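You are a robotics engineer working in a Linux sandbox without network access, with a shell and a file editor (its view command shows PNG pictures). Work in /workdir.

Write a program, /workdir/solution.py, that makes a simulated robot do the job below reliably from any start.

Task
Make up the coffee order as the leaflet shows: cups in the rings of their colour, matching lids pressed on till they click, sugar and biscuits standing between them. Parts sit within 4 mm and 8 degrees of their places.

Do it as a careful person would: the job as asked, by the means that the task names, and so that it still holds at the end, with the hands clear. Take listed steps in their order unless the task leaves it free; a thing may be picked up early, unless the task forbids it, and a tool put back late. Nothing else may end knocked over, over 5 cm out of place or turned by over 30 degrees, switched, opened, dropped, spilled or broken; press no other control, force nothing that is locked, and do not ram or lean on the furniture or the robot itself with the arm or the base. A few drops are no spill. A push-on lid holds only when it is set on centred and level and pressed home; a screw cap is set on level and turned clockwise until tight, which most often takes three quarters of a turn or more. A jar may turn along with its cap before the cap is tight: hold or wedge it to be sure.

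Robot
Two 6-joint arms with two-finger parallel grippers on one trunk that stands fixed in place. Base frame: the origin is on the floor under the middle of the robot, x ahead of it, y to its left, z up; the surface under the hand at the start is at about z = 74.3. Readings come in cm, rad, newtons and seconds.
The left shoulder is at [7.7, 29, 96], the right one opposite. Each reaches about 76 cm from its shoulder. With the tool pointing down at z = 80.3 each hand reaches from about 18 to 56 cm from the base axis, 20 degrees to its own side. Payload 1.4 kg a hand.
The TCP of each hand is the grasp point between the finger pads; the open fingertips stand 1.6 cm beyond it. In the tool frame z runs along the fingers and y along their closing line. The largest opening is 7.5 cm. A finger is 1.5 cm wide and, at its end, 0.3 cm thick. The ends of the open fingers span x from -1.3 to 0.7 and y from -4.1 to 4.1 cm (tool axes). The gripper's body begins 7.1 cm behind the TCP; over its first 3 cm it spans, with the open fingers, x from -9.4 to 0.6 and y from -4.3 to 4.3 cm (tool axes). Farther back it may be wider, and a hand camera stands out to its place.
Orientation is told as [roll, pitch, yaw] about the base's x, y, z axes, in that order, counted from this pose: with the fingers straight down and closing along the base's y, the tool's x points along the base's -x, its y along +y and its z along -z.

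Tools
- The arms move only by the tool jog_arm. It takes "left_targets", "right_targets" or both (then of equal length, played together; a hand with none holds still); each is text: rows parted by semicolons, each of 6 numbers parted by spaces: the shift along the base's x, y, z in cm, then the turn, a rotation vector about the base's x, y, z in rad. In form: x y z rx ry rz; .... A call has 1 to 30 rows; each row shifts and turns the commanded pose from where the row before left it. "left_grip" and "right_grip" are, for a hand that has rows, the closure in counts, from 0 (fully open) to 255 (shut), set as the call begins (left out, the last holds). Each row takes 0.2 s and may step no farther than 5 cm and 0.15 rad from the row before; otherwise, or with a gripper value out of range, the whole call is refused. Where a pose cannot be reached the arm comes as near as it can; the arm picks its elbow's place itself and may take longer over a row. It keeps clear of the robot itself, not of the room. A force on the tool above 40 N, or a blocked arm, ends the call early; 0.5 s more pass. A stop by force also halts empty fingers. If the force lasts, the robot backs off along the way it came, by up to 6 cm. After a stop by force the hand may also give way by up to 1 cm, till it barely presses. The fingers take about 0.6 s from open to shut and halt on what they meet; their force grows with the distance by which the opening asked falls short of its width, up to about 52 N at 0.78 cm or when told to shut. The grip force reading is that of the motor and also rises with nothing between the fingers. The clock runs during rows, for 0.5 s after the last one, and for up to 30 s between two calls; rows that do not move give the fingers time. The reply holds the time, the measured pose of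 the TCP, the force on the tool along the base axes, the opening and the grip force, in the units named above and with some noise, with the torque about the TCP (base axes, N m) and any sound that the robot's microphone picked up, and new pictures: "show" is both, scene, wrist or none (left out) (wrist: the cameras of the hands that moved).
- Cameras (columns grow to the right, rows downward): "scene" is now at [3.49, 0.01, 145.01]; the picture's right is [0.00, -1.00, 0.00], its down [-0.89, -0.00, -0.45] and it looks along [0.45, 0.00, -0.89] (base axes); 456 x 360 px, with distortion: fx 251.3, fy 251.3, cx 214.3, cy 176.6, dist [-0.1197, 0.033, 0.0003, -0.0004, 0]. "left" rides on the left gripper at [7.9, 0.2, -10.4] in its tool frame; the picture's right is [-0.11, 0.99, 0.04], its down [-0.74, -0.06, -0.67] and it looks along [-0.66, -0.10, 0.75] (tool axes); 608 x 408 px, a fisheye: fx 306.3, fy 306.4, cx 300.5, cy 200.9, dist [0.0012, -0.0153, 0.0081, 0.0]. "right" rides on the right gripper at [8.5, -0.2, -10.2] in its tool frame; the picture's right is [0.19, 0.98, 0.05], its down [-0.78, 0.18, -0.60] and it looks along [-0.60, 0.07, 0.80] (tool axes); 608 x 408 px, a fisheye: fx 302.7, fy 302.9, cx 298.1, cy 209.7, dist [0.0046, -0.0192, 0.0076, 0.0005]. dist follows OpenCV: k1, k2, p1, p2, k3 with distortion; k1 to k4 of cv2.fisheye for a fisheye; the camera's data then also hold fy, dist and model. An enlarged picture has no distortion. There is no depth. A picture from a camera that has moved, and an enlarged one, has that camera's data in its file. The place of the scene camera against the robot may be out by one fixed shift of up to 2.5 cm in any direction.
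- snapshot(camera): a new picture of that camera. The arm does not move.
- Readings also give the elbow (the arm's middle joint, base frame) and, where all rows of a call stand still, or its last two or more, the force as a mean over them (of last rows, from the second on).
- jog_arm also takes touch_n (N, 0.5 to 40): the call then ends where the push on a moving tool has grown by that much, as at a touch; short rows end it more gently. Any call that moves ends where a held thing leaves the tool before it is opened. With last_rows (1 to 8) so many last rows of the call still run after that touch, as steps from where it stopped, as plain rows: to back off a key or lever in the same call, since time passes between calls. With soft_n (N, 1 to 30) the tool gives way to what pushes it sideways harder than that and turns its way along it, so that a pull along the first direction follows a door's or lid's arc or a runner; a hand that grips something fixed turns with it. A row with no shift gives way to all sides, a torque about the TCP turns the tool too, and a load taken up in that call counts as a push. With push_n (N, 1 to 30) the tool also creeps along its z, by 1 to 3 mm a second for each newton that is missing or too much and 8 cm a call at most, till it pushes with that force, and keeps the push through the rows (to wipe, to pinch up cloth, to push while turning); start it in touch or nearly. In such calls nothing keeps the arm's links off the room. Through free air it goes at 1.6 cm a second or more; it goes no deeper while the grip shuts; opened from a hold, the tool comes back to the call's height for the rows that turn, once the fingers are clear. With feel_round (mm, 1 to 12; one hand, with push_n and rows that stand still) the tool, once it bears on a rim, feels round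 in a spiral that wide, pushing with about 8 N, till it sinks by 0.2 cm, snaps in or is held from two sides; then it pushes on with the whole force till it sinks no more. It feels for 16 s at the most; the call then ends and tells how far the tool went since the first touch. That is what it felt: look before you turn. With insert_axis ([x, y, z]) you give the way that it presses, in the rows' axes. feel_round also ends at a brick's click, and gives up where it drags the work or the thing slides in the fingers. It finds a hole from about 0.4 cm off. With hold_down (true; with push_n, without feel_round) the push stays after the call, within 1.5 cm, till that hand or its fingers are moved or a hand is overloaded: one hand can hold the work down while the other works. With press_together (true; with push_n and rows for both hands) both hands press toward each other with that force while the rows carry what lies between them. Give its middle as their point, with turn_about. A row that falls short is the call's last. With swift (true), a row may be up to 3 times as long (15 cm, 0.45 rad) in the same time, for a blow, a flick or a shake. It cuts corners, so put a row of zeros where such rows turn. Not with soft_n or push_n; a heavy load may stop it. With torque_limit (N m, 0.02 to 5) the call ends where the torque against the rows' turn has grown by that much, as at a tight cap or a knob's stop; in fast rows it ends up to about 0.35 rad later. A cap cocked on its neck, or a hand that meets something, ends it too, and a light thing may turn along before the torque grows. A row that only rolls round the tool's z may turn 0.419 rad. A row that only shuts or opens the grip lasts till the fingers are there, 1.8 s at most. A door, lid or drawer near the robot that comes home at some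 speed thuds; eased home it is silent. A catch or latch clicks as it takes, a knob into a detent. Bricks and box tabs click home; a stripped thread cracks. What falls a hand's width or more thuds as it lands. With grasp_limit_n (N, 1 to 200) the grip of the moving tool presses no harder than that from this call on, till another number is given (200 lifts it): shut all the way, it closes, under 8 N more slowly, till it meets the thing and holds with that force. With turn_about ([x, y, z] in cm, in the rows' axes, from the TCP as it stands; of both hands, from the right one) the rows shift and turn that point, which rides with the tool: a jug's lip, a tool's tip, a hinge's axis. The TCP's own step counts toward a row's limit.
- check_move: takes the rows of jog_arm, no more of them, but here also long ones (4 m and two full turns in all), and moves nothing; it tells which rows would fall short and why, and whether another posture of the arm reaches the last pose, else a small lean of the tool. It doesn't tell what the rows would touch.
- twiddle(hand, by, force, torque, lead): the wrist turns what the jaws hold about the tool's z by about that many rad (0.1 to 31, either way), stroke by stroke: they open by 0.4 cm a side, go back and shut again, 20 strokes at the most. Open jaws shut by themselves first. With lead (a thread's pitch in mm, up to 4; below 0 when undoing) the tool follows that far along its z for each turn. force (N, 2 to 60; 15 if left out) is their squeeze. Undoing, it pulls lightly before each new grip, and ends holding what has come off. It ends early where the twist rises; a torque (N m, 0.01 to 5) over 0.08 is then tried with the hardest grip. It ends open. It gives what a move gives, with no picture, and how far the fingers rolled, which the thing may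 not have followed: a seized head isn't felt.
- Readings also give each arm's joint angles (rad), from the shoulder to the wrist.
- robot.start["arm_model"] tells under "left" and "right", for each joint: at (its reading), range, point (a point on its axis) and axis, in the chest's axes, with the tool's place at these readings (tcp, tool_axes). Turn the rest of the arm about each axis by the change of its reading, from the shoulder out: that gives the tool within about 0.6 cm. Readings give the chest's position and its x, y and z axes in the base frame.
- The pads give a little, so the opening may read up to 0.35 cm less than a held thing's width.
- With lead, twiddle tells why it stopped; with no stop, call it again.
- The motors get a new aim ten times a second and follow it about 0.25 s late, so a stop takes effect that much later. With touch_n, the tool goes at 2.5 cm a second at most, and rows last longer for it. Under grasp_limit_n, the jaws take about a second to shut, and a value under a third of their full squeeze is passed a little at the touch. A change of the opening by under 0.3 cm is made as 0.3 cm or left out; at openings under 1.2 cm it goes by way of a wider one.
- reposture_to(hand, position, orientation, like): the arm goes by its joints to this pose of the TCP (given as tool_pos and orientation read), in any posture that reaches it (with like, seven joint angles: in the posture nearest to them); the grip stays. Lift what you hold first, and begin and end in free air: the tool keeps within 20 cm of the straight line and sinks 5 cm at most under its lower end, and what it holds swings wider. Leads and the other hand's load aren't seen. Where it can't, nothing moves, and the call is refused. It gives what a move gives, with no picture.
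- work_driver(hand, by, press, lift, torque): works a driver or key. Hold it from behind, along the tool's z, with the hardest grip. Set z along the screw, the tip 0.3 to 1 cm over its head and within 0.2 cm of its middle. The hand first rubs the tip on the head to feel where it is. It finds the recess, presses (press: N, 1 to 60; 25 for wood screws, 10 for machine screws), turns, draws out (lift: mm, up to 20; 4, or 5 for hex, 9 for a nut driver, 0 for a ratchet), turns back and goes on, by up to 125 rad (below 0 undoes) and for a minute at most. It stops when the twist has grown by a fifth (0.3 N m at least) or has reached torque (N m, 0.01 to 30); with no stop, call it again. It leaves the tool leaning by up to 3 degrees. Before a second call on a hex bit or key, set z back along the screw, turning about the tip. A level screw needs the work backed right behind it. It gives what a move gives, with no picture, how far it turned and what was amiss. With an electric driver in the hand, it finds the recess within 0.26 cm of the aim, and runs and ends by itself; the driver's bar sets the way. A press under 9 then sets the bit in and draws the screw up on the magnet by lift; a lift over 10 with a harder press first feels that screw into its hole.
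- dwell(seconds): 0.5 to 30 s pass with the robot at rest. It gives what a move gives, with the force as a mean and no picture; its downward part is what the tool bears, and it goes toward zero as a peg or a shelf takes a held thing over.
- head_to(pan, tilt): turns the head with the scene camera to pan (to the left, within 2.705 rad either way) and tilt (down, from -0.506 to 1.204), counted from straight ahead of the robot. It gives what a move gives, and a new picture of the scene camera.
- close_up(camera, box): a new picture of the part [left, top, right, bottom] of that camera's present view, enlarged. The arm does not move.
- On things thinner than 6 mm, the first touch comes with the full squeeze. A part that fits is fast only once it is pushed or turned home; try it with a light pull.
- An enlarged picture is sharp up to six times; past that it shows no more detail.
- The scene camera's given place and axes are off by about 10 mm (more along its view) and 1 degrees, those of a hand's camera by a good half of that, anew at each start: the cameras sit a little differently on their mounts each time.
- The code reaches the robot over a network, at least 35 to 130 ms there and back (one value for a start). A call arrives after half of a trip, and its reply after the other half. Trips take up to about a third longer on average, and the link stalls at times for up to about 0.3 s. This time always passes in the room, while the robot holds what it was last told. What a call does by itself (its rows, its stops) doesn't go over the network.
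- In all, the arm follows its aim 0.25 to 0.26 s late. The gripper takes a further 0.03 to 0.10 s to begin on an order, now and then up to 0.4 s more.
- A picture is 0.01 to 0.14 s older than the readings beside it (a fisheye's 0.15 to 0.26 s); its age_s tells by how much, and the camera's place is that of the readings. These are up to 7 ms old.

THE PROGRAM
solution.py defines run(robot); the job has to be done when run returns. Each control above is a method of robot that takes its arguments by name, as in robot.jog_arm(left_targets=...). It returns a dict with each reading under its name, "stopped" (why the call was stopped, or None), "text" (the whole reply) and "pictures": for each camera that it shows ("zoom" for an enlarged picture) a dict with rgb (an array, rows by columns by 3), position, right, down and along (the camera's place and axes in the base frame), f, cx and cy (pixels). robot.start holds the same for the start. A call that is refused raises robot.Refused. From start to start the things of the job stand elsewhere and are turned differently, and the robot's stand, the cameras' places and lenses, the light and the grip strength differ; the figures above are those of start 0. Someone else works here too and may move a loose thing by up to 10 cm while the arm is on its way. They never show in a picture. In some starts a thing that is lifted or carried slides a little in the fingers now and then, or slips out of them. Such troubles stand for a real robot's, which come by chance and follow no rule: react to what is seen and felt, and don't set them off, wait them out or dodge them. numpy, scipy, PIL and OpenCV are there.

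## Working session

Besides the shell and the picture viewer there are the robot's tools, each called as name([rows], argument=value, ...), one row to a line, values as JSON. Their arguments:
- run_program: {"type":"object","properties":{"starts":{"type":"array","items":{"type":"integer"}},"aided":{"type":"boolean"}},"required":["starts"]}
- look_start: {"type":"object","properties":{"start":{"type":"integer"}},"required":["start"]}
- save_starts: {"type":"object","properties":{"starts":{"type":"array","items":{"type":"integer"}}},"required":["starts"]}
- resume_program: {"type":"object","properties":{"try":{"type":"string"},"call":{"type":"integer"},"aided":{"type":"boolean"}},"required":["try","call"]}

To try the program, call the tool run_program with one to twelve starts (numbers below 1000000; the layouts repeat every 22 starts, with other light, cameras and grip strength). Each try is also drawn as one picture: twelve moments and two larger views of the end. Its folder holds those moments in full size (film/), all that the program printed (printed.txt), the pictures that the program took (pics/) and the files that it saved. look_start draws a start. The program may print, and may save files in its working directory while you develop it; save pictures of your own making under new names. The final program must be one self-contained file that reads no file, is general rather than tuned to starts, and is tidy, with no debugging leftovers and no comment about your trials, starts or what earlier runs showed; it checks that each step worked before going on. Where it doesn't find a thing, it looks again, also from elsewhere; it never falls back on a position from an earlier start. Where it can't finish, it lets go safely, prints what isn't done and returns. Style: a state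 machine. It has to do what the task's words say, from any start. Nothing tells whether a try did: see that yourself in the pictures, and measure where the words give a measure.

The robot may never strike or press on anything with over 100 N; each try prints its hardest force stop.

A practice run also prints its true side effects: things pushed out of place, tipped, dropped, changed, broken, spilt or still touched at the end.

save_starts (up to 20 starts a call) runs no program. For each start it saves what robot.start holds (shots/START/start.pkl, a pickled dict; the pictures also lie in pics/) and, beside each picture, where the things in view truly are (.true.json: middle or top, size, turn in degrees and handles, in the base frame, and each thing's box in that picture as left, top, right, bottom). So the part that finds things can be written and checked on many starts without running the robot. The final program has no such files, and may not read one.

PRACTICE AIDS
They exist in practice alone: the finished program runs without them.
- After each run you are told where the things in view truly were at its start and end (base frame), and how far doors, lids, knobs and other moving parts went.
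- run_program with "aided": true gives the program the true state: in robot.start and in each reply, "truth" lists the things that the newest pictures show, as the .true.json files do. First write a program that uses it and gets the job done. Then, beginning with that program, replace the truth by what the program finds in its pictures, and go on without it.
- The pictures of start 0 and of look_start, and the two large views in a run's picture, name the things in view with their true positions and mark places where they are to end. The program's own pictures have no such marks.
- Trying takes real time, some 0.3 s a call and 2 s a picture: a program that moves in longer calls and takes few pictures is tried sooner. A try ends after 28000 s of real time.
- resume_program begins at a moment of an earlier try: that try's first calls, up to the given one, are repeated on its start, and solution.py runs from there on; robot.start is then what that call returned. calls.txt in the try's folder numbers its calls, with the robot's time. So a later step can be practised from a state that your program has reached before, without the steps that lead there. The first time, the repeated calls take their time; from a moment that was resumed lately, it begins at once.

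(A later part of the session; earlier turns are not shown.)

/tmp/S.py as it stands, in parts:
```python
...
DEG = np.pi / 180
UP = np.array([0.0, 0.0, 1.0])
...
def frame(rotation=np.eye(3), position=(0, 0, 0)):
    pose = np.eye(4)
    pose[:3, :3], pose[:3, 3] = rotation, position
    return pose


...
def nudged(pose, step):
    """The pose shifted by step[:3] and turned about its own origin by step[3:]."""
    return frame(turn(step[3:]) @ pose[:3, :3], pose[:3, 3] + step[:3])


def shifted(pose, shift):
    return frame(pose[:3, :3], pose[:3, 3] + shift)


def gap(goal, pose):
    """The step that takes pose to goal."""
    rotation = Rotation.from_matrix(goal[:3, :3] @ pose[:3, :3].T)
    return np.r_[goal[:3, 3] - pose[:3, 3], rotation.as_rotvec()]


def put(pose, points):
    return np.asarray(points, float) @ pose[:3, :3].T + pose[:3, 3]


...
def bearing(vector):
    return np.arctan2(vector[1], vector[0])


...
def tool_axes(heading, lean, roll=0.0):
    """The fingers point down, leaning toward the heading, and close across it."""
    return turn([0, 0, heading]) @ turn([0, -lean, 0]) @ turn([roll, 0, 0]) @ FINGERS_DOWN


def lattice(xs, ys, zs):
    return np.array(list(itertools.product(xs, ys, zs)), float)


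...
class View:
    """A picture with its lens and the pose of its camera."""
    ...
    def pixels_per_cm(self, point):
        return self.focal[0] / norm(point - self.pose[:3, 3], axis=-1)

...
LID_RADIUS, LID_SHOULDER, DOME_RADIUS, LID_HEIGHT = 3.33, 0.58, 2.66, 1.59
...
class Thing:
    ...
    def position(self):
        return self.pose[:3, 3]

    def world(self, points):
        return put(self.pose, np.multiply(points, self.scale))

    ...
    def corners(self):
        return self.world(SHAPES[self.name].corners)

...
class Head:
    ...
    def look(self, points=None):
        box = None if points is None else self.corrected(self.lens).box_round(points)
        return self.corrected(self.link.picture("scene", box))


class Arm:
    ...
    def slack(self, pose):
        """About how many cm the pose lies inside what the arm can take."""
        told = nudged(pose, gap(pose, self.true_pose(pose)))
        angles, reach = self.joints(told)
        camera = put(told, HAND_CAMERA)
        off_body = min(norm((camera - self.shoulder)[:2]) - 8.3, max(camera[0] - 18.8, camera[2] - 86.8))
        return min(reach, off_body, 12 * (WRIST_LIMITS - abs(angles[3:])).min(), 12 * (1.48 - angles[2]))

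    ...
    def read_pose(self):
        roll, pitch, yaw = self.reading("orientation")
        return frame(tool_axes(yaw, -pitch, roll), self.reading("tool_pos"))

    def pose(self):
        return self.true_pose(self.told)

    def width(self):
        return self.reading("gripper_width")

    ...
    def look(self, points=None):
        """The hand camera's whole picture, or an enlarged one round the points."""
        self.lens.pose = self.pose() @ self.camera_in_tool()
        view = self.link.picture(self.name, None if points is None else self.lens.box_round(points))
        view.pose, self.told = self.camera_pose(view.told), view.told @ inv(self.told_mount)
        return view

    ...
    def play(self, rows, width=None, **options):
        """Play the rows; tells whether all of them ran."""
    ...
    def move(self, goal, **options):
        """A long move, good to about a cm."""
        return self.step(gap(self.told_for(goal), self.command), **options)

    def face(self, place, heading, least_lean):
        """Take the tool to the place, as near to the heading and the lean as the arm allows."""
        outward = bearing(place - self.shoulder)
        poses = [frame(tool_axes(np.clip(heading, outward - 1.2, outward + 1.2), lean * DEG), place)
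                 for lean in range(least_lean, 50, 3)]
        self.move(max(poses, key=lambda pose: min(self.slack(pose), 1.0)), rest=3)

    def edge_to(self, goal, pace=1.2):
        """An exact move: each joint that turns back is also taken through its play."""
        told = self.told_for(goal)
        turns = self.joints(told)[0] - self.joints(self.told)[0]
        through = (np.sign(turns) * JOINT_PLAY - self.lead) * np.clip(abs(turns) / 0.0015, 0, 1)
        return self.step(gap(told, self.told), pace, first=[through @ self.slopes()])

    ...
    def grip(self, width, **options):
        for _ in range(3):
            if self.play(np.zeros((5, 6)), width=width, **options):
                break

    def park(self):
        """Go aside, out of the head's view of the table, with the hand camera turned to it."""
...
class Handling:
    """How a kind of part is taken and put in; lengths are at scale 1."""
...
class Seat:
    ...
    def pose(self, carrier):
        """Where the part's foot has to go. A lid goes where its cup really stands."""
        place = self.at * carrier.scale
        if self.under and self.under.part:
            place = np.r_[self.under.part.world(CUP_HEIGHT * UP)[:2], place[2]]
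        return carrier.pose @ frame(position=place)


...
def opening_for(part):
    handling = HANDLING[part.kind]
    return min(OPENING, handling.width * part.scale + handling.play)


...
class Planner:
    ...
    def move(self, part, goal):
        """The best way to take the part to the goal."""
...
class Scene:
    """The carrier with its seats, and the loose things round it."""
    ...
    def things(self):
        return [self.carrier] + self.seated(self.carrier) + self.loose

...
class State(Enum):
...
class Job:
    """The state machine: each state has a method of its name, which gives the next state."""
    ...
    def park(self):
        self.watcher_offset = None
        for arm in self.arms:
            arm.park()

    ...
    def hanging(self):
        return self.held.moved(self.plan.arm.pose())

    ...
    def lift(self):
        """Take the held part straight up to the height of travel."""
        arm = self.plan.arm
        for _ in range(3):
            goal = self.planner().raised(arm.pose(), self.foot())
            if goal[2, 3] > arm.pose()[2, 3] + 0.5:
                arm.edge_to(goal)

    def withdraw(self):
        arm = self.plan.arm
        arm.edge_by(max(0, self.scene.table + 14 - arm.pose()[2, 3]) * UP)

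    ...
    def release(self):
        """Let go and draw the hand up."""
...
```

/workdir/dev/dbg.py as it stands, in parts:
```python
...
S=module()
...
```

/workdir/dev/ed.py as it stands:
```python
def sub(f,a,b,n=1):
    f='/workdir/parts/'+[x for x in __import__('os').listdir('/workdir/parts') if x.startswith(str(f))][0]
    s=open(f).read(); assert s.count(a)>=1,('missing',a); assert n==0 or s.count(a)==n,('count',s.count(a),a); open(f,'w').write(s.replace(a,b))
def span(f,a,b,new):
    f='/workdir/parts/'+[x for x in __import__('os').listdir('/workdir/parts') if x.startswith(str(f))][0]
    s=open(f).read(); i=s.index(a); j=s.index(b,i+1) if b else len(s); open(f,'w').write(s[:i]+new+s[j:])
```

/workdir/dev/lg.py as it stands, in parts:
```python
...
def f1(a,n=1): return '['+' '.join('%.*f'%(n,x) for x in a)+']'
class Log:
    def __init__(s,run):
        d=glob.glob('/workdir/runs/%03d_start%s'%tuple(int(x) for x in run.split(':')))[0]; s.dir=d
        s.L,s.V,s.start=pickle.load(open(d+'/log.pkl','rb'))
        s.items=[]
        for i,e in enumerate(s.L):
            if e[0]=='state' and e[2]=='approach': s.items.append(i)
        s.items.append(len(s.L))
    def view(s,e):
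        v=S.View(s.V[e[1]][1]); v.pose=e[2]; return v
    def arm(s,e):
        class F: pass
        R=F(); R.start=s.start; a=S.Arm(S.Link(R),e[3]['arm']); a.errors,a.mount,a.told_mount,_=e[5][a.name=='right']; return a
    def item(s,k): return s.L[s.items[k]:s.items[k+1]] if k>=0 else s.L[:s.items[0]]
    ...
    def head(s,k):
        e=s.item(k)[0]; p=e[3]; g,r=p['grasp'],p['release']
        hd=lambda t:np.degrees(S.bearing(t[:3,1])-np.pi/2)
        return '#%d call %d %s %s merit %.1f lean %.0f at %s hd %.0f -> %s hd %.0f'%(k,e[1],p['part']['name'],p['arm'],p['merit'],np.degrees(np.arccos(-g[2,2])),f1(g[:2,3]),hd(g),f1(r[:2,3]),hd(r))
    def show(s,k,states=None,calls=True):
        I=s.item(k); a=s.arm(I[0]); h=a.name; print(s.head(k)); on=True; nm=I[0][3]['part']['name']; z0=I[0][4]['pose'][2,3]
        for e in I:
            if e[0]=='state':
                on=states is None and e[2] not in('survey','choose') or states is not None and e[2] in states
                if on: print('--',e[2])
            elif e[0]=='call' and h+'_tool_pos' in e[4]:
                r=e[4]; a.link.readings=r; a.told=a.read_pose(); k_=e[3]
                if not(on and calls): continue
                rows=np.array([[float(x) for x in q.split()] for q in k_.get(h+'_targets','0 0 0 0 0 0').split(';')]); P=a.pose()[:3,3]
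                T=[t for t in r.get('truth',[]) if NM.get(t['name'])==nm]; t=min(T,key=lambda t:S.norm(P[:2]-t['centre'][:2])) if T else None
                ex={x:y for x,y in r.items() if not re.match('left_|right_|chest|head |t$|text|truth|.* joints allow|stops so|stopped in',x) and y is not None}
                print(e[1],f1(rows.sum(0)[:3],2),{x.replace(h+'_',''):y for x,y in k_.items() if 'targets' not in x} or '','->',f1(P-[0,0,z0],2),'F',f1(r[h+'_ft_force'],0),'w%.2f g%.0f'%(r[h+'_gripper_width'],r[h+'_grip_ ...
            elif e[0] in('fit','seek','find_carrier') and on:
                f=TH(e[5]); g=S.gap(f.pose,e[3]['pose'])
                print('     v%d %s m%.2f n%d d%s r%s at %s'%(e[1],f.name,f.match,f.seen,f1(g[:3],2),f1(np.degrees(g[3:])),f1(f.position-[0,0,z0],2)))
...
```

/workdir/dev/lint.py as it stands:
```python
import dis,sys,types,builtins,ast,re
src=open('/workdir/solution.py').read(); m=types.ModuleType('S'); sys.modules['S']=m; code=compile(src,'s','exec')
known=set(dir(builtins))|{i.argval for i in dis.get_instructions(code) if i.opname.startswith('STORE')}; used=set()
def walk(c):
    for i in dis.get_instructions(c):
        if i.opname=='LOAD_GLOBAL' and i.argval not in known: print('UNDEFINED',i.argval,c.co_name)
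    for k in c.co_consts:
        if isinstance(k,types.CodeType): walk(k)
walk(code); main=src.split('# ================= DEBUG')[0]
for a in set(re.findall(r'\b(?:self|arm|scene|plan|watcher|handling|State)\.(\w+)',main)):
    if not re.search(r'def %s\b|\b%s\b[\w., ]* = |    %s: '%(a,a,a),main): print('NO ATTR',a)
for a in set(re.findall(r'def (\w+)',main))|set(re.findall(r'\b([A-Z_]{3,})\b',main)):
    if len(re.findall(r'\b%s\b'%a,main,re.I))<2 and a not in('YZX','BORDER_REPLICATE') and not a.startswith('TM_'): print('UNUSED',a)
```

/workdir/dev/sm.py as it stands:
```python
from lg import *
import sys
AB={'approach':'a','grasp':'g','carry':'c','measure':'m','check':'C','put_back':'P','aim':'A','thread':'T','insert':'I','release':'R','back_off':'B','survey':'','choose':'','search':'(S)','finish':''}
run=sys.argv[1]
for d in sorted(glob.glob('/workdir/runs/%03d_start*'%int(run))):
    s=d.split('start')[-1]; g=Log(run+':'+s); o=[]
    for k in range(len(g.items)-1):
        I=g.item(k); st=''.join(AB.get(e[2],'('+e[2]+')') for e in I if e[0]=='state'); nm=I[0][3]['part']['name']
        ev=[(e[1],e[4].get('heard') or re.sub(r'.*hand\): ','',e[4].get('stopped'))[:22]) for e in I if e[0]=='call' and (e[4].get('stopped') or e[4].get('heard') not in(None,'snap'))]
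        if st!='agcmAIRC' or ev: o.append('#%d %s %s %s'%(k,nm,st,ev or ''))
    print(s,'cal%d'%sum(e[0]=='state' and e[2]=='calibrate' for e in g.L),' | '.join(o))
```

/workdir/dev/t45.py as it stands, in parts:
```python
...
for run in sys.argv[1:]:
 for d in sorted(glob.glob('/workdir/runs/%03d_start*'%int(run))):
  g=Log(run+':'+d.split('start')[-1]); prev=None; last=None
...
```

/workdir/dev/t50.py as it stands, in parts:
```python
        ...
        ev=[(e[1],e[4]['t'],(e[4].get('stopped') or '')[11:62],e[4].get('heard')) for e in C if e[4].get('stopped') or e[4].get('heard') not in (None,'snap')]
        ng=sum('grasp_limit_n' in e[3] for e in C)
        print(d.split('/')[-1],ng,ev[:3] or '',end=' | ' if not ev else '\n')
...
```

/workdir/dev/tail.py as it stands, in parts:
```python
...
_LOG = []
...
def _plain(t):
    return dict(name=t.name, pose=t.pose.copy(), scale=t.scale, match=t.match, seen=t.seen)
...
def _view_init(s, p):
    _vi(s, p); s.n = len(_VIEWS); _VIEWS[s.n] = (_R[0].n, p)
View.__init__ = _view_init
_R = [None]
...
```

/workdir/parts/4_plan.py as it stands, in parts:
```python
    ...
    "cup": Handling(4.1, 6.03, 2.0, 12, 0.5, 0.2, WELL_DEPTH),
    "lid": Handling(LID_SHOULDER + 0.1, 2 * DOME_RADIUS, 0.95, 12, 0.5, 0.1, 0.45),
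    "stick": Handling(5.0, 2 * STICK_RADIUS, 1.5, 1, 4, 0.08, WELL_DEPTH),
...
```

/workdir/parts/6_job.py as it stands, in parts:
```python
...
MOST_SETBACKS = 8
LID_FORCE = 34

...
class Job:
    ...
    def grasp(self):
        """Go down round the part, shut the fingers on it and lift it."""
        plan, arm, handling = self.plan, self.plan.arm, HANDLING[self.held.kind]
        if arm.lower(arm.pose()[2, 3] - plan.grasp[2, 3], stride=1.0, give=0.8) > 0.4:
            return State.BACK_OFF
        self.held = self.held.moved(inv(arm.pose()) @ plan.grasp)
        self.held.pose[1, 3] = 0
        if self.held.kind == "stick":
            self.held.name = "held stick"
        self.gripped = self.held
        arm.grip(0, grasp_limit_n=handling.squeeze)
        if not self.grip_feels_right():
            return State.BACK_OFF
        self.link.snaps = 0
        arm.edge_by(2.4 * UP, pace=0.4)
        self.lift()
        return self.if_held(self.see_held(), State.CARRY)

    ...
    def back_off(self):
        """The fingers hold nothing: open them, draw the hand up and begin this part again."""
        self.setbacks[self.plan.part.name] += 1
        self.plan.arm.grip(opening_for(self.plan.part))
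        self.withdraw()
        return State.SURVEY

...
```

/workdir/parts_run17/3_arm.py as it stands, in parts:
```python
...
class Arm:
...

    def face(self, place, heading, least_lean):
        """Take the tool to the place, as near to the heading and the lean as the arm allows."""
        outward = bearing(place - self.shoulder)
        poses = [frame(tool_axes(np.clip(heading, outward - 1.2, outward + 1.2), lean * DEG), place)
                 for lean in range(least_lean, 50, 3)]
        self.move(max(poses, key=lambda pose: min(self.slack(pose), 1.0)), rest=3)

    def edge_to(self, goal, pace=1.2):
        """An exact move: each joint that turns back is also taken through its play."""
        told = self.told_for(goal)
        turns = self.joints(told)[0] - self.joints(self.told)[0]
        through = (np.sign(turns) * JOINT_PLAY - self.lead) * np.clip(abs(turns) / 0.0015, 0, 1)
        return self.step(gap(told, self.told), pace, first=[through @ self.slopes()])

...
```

```bash
cd /workdir; ls dev; cat mk.sh; cat dev/dbg.py | head -60; cat dev/ed.py; ls -t dev/x*.py | head -3
```

```text
__pycache__
cam.py
cs.py
dbg.py
e1.py
e2.py
e3.py
ed.py
exp.py
fit.py
hc.py
ins.py
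kin.py
lg.py
lint.py
s2.py
sm.py
st.py
sv.py
t1.py
t10.py
t11.py
t12.py
t13.py
t14.py
t15.py
t16.py
t17.py
t2.py
t20.py
t21.py
t22.py
t23.py
t24.py
t25.py
t26.py
t27.py
t28.py
t29.py
t3.py
t30.py
t31.py
t32.py
t33.py
t34.py
t35.py
t36.py
t37.py
t38.py
t39.py
t4.py
t40.py
t41.py
t42.py
t43.py
t44.py
t45.py
t5.py
t50.py
t6.py
t7.py
t8.py
t9.py
tail.py
x1.py
x2.py
x3.py
#!/bin/sh
# mk.sh [final|extra.py]
cd /workdir
if [ "$1" = final ]; then cat parts/*.py > solution.py; else cat parts/*.py dev/tail.py $1 > solution.py; fi
python3 -c "import ast;ast.parse(open('solution.py').read())" && wc -l solution.py
python3 dev/lint.py
import sys,glob,types,pickle,cv2,numpy as np
sys.path[:0]=['/workdir']
from mont import mont
np.set_printoptions(precision=2,suppress=True,linewidth=200)
def source(): return ''.join(open(f).read() for f in sorted(glob.glob('/workdir/parts/*.py')))
def module():
    m=types.ModuleType('S'); sys.modules['S']=m; open('/tmp/S.py','w').write(source()); exec(compile(source(),'/tmp/S.py','exec'),m.__dict__); return m
S=module()
def draw(view,things,screens=(),crop=None,size=400,txt=''):
    I=np.clip(view.rgb,0,255).astype(np.uint8)[...,::-1]; A=[S.outline(view,t,screens)[1] for t in things]
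    lo=np.zeros(2); w,h=view.size
    if crop and len(np.vstack(A)):
        B=np.vstack([view.project(t.corners()) for t in things]); w=h=(B.max(0)-B.min(0)).max()*crop; lo=(B.min(0)+B.max(0))/2-w/2
    k=size/w; I=cv2.warpAffine(I,np.array([[k,0,-k*lo[0]],[0,k,-k*lo[1]]]),(size,int(h*k)),flags=cv2.INTER_CUBIC)
    for px,col in zip(A,[(0,255,0),(255,0,255),(255,255,0),(0,0,255)]*9):
        for u in (px-lo)*k: cv2.circle(I,(int(u[0]*8),int(u[1]*8)),9,col,-1,cv2.LINE_AA,3)
    cv2.putText(I,txt,(3,14),0,.45,(0,255,255),1,cv2.LINE_AA)
    return I
def tool(r,h):
    a,b,c=r[h+'_orientation']; return S.frame(S.tool_axes(c,-b,a),r[h+'_tool_pos'])
def tune(name,make,x0,cases,doubt,steps,rounds=4,win=.2):
    """coordinate search of shape parameters; cases: [view,thing,screens]"""
    def cost(x,keep=False):
        make(x); c=0
        for k in cases:
            v,t,sc=k
            f=S.fit(v,t,doubt,sc,window=win)
            if keep: k.append(f) if False else None; res.append(f)
            P,px,n,ti=S.outline(v,f,sc); o,real=S.nearest_edges(v,px,n,ti,.15*v.pixels_per_cm(f.position)); o=o/v.pixels_per_cm(f.position)
            c+=np.mean(np.log1p((np.where(real,o,.15)/.015)**2))
        return c/len(cases)
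    x=np.array(x0,float); st=np.array(steps,float)*np.ones(len(x)); best=cost(x)
    for r in range(rounds):
        for i in range(len(x)):
            for sg in (1,-1):
                moved=False
                while True:
                    y=x.copy(); y[i]+=sg*st[i]; c=cost(y)
                    if c<best-1e-4: best,x,moved=c,y,True
                    else: break
                if moved: break
        print(r,'%.3f'%best,np.round(x,3).tolist()); st*=.6
    res=[]; cost(x,True); return x,res
def sub(f,a,b,n=1):
    f='/workdir/parts/'+[x for x in __import__('os').listdir('/workdir/parts') if x.startswith(str(f))][0]
    s=open(f).read(); assert s.count(a)>=1,('missing',a); assert n==0 or s.count(a)==n,('count',s.count(a),a); open(f,'w').write(s.replace(a,b))
def span(f,a,b,new):
    f='/workdir/parts/'+[x for x in __import__('os').listdir('/workdir/parts') if x.startswith(str(f))][0]
    s=open(f).read(); i=s.index(a); j=s.index(b,i+1) if b else len(s); open(f,'w').write(s[:i]+new+s[j:])
dev/x3.py
dev/x2.py
dev/x1.py
```

```bash
cd /workdir/dev; export OMP_NUM_THREADS=1; python3 -c "
from lg import *
g=Log('18:8')
I=g.item(4)
for e in I:
    if e[0]=='scan': v=g.view(e); print(e[1],e[3]['name'],v.size,v.pixels_per_cm(np.array([45,0,74.])))
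for e in g.L:
    if e[0]=='call' and e[1] in (261,): 
        for t in e[4]['truth']: print(t)
g=Log('18:118'); g.show(6,states=['insert'])
" | cut -c1-330 | head -60
```

```text
95 caddy [456 360] 6.422544627310056
96 caddy [456 360] 6.363839921459497
95 black lid [456 360] 6.422544627310056
96 black lid [456 360] 6.363839921459497
95 white lid [456 360] 6.422544627310056
96 white lid [456 360] 6.363839921459497
95 biscuit [456 360] 6.422544627310056
96 biscuit [456 360] 6.363839921459497
95 sugar stick [456 360] 6.422544627310056
96 sugar stick [456 360] 6.363839921459497
{'name': 'cup carrier', 'centre': [39.2, 3.1, 74.7], 'size': [26.2, 19.4, 3.2], 'yaw': -96.0, 'tilt': 0, 'foot_top_z': [73.0, 76.3]}
{'name': 'black piccolo cup', 'centre': [35.1, 11.9, 76.8], 'size': [6.6, 6.6, 6.7], 'yaw': 131.0, 'tilt': 0, 'foot_top_z': [73.5, 80.1]}
{'name': 'black piccolo cup', 'centre': [45.0, 10.9, 76.8], 'size': [6.6, 6.6, 6.7], 'yaw': -102.0, 'tilt': 0, 'foot_top_z': [73.5, 80.1]}
{'name': 'white piccolo cup', 'centre': [33.4, -4.7, 76.8], 'size': [6.6, 6.6, 6.7], 'yaw': -49.0, 'tilt': 0, 'foot_top_z': [73.5, 80.1]}
{'name': 'white piccolo cup', 'centre': [43.2, -5.7, 76.8], 'size': [6.6, 6.6, 6.7], 'yaw': 3.0, 'tilt': 0, 'foot_top_z': [73.5, 80.1]}
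{'name': 'wrapped biscuit', 'centre': [56.0, 30.4, 77.6], 'size': [3.2, 1.7, 7.7], 'yaw': -94.0, 'tilt': 0, 'foot_top_z': [73.7, 81.4]}
{'name': 'sugar stick', 'centre': [55.8, 36.9, 77.7], 'corners': [[56.2, 37.5, 74.9], [55.1, 36.9, 74.9], [55.4, 36.3, 74.9], [56.5, 36.9, 74.9]], 'top_z': 81.7}
{'name': 'wrapped biscuit', 'centre': [53.6, -19.0, 77.6], 'size': [3.2, 1.7, 7.7], 'yaw': 88.0, 'tilt': 0, 'foot_top_z': [73.7, 81.4]}
{'name': 'sugar stick', 'centre': [54.1, -25.4, 77.7], 'corners': [[53.6, -24.9, 79.4], [53.4, -25.6, 74.9], [54.5, -25.9, 74.9], [54.7, -25.3, 79.4]], 'top_z': 81.7}
{'name': 'black piccolo lid', 'centre': [31.1, 38.7, 73.9], 'size': [7.2, 7.2, 1.7], 'yaw': -22.0, 'tilt': 0, 'foot_top_z': [73.0, 74.8]}
{'name': 'black piccolo lid', 'centre': [45.4, 35.1, 73.9], 'size': [7.2, 7.2, 1.7], 'yaw': -58.0, 'tilt': 0, 'foot_top_z': [73.0, 74.8]}
{'name': 'white piccolo lid', 'centre': [27.4, -29.8, 73.9], 'size': [7.2, 7.2, 1.7], 'yaw': 31.0, 'tilt': 0, 'foot_top_z': [73.0, 74.8]}
{'name': 'white piccolo lid', 'centre': [43.0, -13.8, 75.5], 'size': [7.2, 7.2, 1.7], 'yaw': 88.0, 'tilt': 28, 'foot_top_z': [72.9, 78.1]}
#6 call 324 black lid left merit 2.0 lean 20 at [46.5 35.2] hd 7 -> [45.8 11.2] hd -25
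-- insert
354 [0.18 0.37 -0.61]  -> [46.53 10.93 9.64] F [-1 -1 1] w5.68 g14 T[45.1 10.6 81.0]1 
355 [-0.01 -0.03 -0.50]  -> [46.64 10.94 9.52] F [-0 0 3] w5.68 g14 T[45.3 10.6 80.9]5 
356 [-0.01 -0.03 -0.48]  -> [46.73 10.83 9.41] F [-0 0 3] w5.66 g14 T[45.4 10.6 80.8]8 
357 [-0.01 -0.02 -0.36]  -> [46.77 10.79 9.40] F [-1 1 6] w5.66 g14 T[45.4 10.5 80.8]8 
358 [-0.92 0.49 -0.93]  -> [46.80 10.87 9.36] F [-1 1 9] w5.66 g14 T[45.5 10.5 80.8]8 
359 [-1.06 0.68 -1.01]  -> [46.83 10.91 9.32] F [-1 -0 11] w5.66 g13 T[45.5 10.5 80.8]8 
360 [-0.97 0.29 -0.91]  -> [46.81 10.81 9.26] F [-0 2 15] w5.66 g14 T[45.6 10.5 80.8]8 
361 [-0.80 0.67 -0.92]  -> [46.88 10.93 9.23] F [-1 -0 19] w5.66 g13 T[45.6 10.5 80.8]8 
362 [-0.82 0.31 -0.86]  -> [46.92 10.93 9.19] F [0 0 21] w5.68 g13 T[45.7 10.4 80.8]8 
363 [-0.56 0.30 -0.78]  -> [46.87 10.82 9.11] F [-3 1 24] w5.68 g14 T[45.7 10.4 80.7]8 
364 [-1.58 0.64 -1.35]  -> [46.60 11.04 8.49] F [-2 1 29] w5.68 g13 T[45.7 10.4 80.7]8 
365 [-1.28 0.53 -1.01]  -> [46.60 11.04 8.43] F [-2 2 34] w5.68 g14 T[45.8 10.4 80.7]8 
366 [-1.29 0.73 -1.03]  -> [47.39 10.66 9.47] F [1 0 1] w5.68 g14 T[46.0 10.3 80.8]8 {'stopped': 'stopped in row 4 (left hand): the force on the tool passed its limit at 40 N (the readings are from after the stop); the commanded pose is now the measured one'}
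367 [0.00 0.00 0.00]  -> [47.39 10.67 9.47] F [-0 -0 1] w5.68 g14 T[46.0 10.3 80.8]8 
368 [0.09 0.08 3.46]  -> [46.54 11.12 11.29] F [-0 0 -1] w5.68 g14 T[45.0 10.8 82.6]7 
369 [0.00 0.02 1.35]  -> [46.51 11.15 12.70] F [-1 0 -1] w5.68 g14 T[45.0 10.8 84.0]7 
-- insert
379 [-0.32 0.12 -0.63]  -> [46.47 11.10 9.57] F [0 -1 3] w5.68 g14 T[45.2 10.7 80.9]1 
380 [0.00 -0.00 -0.50]  -> [46.48 11.01 9.45] F [-1 1 2] w5.68 g14 T[45.2 10.7 80.8]4 
381 [0.00 -0.00 -0.39]  -> [46.53 10.93 9.41] F [1 -0 5] w5.68 g14 T[45.3 10.7 80.8]5 
382 [0.00 -0.00 -0.35]  -> [46.50 10.93 9.23] F [-2 2 6] w5.66 g13 T[45.3 10.7 80.6]1 
383 [0.00 -0.00 -0.17]  -> [46.50 10.92 9.22] F [-1 2 6] w5.66 g14 T[45.3 10.7 80.6]1 
384 [-1.09 0.79 -1.08]  -> [46.57 11.06 9.12] F [-2 1 9] w5.66 g13 T[45.3 10.7 80.5]1 
385 [-1.21 0.69 -1.10]  -> [46.50 11.17 8.99] F [0 1 12] w5.66 g13 T[45.3 10.7 80.4]0 {'heard': 'snap'}
```

```bash
cd /workdir/dev; export OMP_NUM_THREADS=1; cat > t51.py <<'E'
from lg import *
import os
R=[];Q=[]
for run in sys.argv[1:]:
  for d in sorted(glob.glob('/workdir/runs/%03d_start*'%int(run))):
    if not os.path.exists(d+'/log.pkl'): continue
    s=d.split('start')[-1]; g=Log(run+':'+s)
    for k in range(len(g.items)-1):
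        I=g.item(k); p=I[0][3]
        if 'lid' not in p['part']['name']: continue
        a=g.arm(I[0]); h=a.name; z0=I[0][4]['pose'][2,3]; sc=I[0][4]['scale']; st=None; prev=None; ins=[]
        for e in I:
            if e[0]=='state':
                if st=='insert' and ins: Q.append((s,k,ins)); ins=[]
                st=e[2]
            elif e[0]=='call' and h+'_tool_pos' in e[4]:
                r=e[4]; a.link.readings=r; a.told=a.read_pose()
                tip=(S.put(a.pose(),(0.6,0,1.6))[2]-z0)
                if 'grasp_limit_n' in e[3] and prev: R.append((prev[0]/sc,prev[1],r[h+'_gripper_width']/sc)); prev=None
                elif st=='grasp' : prev=(tip,r[h+'_ft_force'][2])
                if st=='insert':
                    t=min([t for t in r['truth'] if 'lid' in t['name']],key=lambda t:S.norm(a.pose()[:3,3]-t['centre']))
                    ins.append((r[h+'_ft_force'][2],t['tilt'],r.get('heard')))
R=np.array(R); R=R[R[:,2].argsort()]
for q in np.array_split(R,12): print('w %.2f-%.2f'%(q[0,2],q[-1,2]),'tip %.2f'%q[:,0].mean(),'F',f1(np.sort(q[:,1]),0))
print(' '.join('%d/%s'%(max(t for f,t,_ in ins),'%.0f'%max(f for f,t,_ in ins) if any(h for _,_,h in ins) else 'X') for s,k,ins in Q))
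E
python3 t51.py 17 18
```

```text
w 4.82-5.28 tip 0.73 F [-0 0 1 1 1 2 2 2]
w 5.28-5.29 tip 0.76 F [0 0 1 2 2 3 4 7]
w 5.29-5.30 tip 0.71 F [1 1 1 1 1 1 2 2]
w 5.30-5.30 tip 0.77 F [0 1 2 2 2 6 8 9]
w 5.30-5.31 tip 0.75 F [-0 0 1 1 2 3 4 5]
w 5.31-5.31 tip 0.68 F [0 1 1 1 1 1 2 4]
w 5.31-5.31 tip 0.76 F [0 0 1 1 1 1 3]
w 5.31-5.32 tip 0.78 F [0 2 3 6 6 7 8]
w 5.33-5.34 tip 0.77 F [1 1 1 4 4 5 6]
w 5.34-5.35 tip 0.73 F [1 3 4 5 8 9 12]
w 5.35-5.36 tip 0.71 F [0 1 1 2 2 6 8]
w 5.39-6.25 tip 0.69 F [2 2 5 8 8 10 11]
1/10 1/10 0/14 1/23 0/14 0/17 0/15 0/22 1/19 0/21 0/13 2/19 2/20 2/14 2/10 0/13 1/19 1/12 0/17 0/17 1/20 1/16 1/20 0/21 2/9 1/22 0/18 0/19 3/21 1/14 1/14 0/22 0/13 0/14 3/20 0/17 1/11 0/20 0/23 1/15 0/17 1/18 2/9 1/15 1/18 1/16 0/11 1/19 0/20 0/13 0/19 0/14 1/17 1/15 2/16 1/17 2/19 0/21 1/23 1/22 0/18 0/14 1/21 0/17 1/18 0/10 0/21 0/14 1/15 8/X 5/12 0/17 0/16 4/20 1/14 0/13 1/19 0/14 0/17 0/23 1/15 0/14 0/14
```

```bash
cd /workdir/dev; export OMP_NUM_THREADS=1; python3 - <<'E'
from ed import *
sub(4,'Handling(LID_SHOULDER + 0.1,','Handling(LID_SHOULDER + 0.25,')
sub(6,'LID_FORCE = 34','LID_FORCE = 31')
sub(6,'stride=1.0, give=0.8) > 0.4','stride=1.0, give=0.5) > 0.4')
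sub(6,'''        self.plan.arm.grip(opening_for(self.plan.part))
        self.withdraw()''','''        self.plan.arm.grip(max(opening_for(self.plan.part), self.plan.arm.width() + 0.7))
        self.withdraw()''')
span(3,'    def face(','    def edge_to','''    def face(self, place, heading, least_lean, point=(0, 0, 0)):
        """Take a point in the tool's axes to the place, as near to the heading and the lean as
        the arm allows."""
        outward = bearing(place - self.shoulder)
        heading = np.clip(heading, outward - 1.2, outward + 1.2)
        poses = [frame(tool_axes(heading, lean * DEG), place) @ inv(frame(position=point))
                 for lean in range(least_lean, 50, 3)]
        self.move(max(poses, key=lambda pose: min(self.slack(pose), 1.0)), rest=3)

''')
s=open('tail.py').read()
s=s.replace('_VIEWS[s.n] = (_R[0].n, p)','_VIEWS[s.n] = (_R[0].n, dict(p, rgb=cv2.imencode(".jpg", np.asarray(p["rgb"], np.uint8), [cv2.IMWRITE_JPEG_QUALITY, 97, cv2.IMWRITE_JPEG_SAMPLING_FACTOR, cv2.IMWRITE_JPEG_SAMPLING_FACTOR_444])[1].tobytes()))')
open('tail.py','w').write(s)
s=open('lg.py').read()
s=s.replace("v=S.View(s.V[e[1]][1]); v.pose=e[2]; return v","p=s.V[e[1]][1]\n        if isinstance(p['rgb'],bytes): p=dict(p,rgb=cv2.imdecode(np.frombuffer(p['rgb'],np.uint8),1))\n        v=S.View(p); v.pose=e[2]; return v")
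open('lg.py','w').write(s)
s=open('sm.py').read()
s=s.replace("    s=d.split('start')[-1];","    if not glob.glob(d+'/log.pkl'): continue\n    s=d.split('start')[-1];")
open('sm.py','w').write(s)
import cv2; print(cv2.__version__, cv2.IMWRITE_JPEG_SAMPLING_FACTOR_444)
E
cat > x4.py <<'E'

# ---- drops for perception data
_rng = [None]; _count = Counter(); _over = [None]; _extra = []
_ts = Scene.take_stock
def _take(s, views, farthest):
    if farthest == 63: _over[0] = views
    _ts(s, views, farthest)
Scene.take_stock = _take
_carry = Job.carry
def _vs(views): return [(v.n, v.pose.copy()) for v in views]
def _drop(s):
    if _rng[0] is None:
        _rng[0] = np.random.default_rng(int(abs(s.scene.carrier.position.sum()) * 1000))
        s._which = {"cup": {int(_rng[0].integers(2, 5))}, "lid": set(_rng[0].choice([1, 2, 3], 2, replace=False).tolist()), "stick": {1, 2}, "biscuit": {1, 2}}
    plan, arm, kind = s.plan, s.plan.arm, s.plan.part.kind
    _count[kind] += 1
    if _count[kind] not in s._which[kind] or not plan.seat: return _carry(s)
    s.lift()
    over = shifted(plan.release, (arm.pose()[2, 3] - plan.release[2, 3]) * UP)
    g = gap(over, arm.pose()); f = _rng[0].uniform(0.3, 0.95)
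    arm.edge_to(nudged(arm.pose(), f * g), pace=2.5)
    lost = s.hanging()
    arm.play([g / max(norm(g[:3]) / 2.5, norm(g[3:]) / .13)] * 2 + [np.zeros(6)] * 3, width=min(7.5, arm.width() + (1.0 if kind == "stick" else 0.6)))
    arm.grip(7.5); s.withdraw(); s.park()
    before = _over[0]; sc = s.scene
    after = [s.head.look(lattice((18, 72), (-4 * side, 51 * side), (sc.table, sc.table + 5))) for side in (1, -1)]
    s.head.look()
    word = plan.part.name.split()
    T = [t for t in _R[0].truth if all(w in t["name"] for w in word)]
    others = [t for t in sc.things() if t is not plan.part]
    tc = next(t for t in _R[0].truth if t["name"] == "cup carrier")
    off = sc.carrier.world(1.5 * UP) - tc["centre"]
    known = [t.corners().mean(0) for t in others if t.name == plan.part.name] + [p for n, p in _extra if n == plan.part.name]
    T = [t for t in T if all(norm((t["centre"] + off - k)[:2]) > 1.8 for k in known)]
    t = min(T, key=lambda t: norm(t["centre"] + off - lost.position)) if T else None
    place = (t["centre"] + off if t else lost.position) + _rng[0].normal(0, 0.8, 3); place[2] = sc.table + 3
    box = place + lattice((-6, 6), (-6, 6), (-3, 5))
    views = [s.head.look(box)]
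    for a in s.arms[::1 if place[1] > 0 else -1]:
        if place[1] * a.side > -12:
            for sw in (-0.8, 0.8):
                a.face(place, bearing(place - a.shoulder) + sw, 10, (-3, 0, 17))
                views.append(a.look(box))
            a.park()
    _LOG.append(("drop", plan.part.name, t, off, place, _vs(before), _vs(after), _vs(views), [_plain(x) for x in others], _plain(plan.part), _plain(lost)))
    if t: _extra.append((plan.part.name, t["centre"] + off))
    sc.seats.remove(plan.seat)
    return State.SURVEY
Job.carry = _drop
Job.search = lambda s: State.CHOOSE
MOST_SETBACKS = 3
E
cd ..; ./mk.sh dev/x4.py; rm -f runs/00[1-9]_*/log.pkl runs/01[0-6]_*/log.pkl.none; du -sh runs
```

```text
4.12.0 1118481
1757 solution.py
NO ATTR mean
UNUSED INTER_LINEAR
15G	runs
```

```bash
cd /workdir; ls runs | tail -3; grep -n "LID_SHOULDER + 0.25\|LID_FORCE = \|point=(0, 0, 0)\|def _drop" solution.py
```

```text
018_start119
018_start5
018_start8
799:    def face(self, place, heading, least_lean, point=(0, 0, 0)):
913:    "lid": Handling(LID_SHOULDER + 0.25, 2 * DOME_RADIUS, 0.95, 12, 0.5, 0.1, 0.45),
1203:LID_FORCE = 31
1717:def _drop(s):
```

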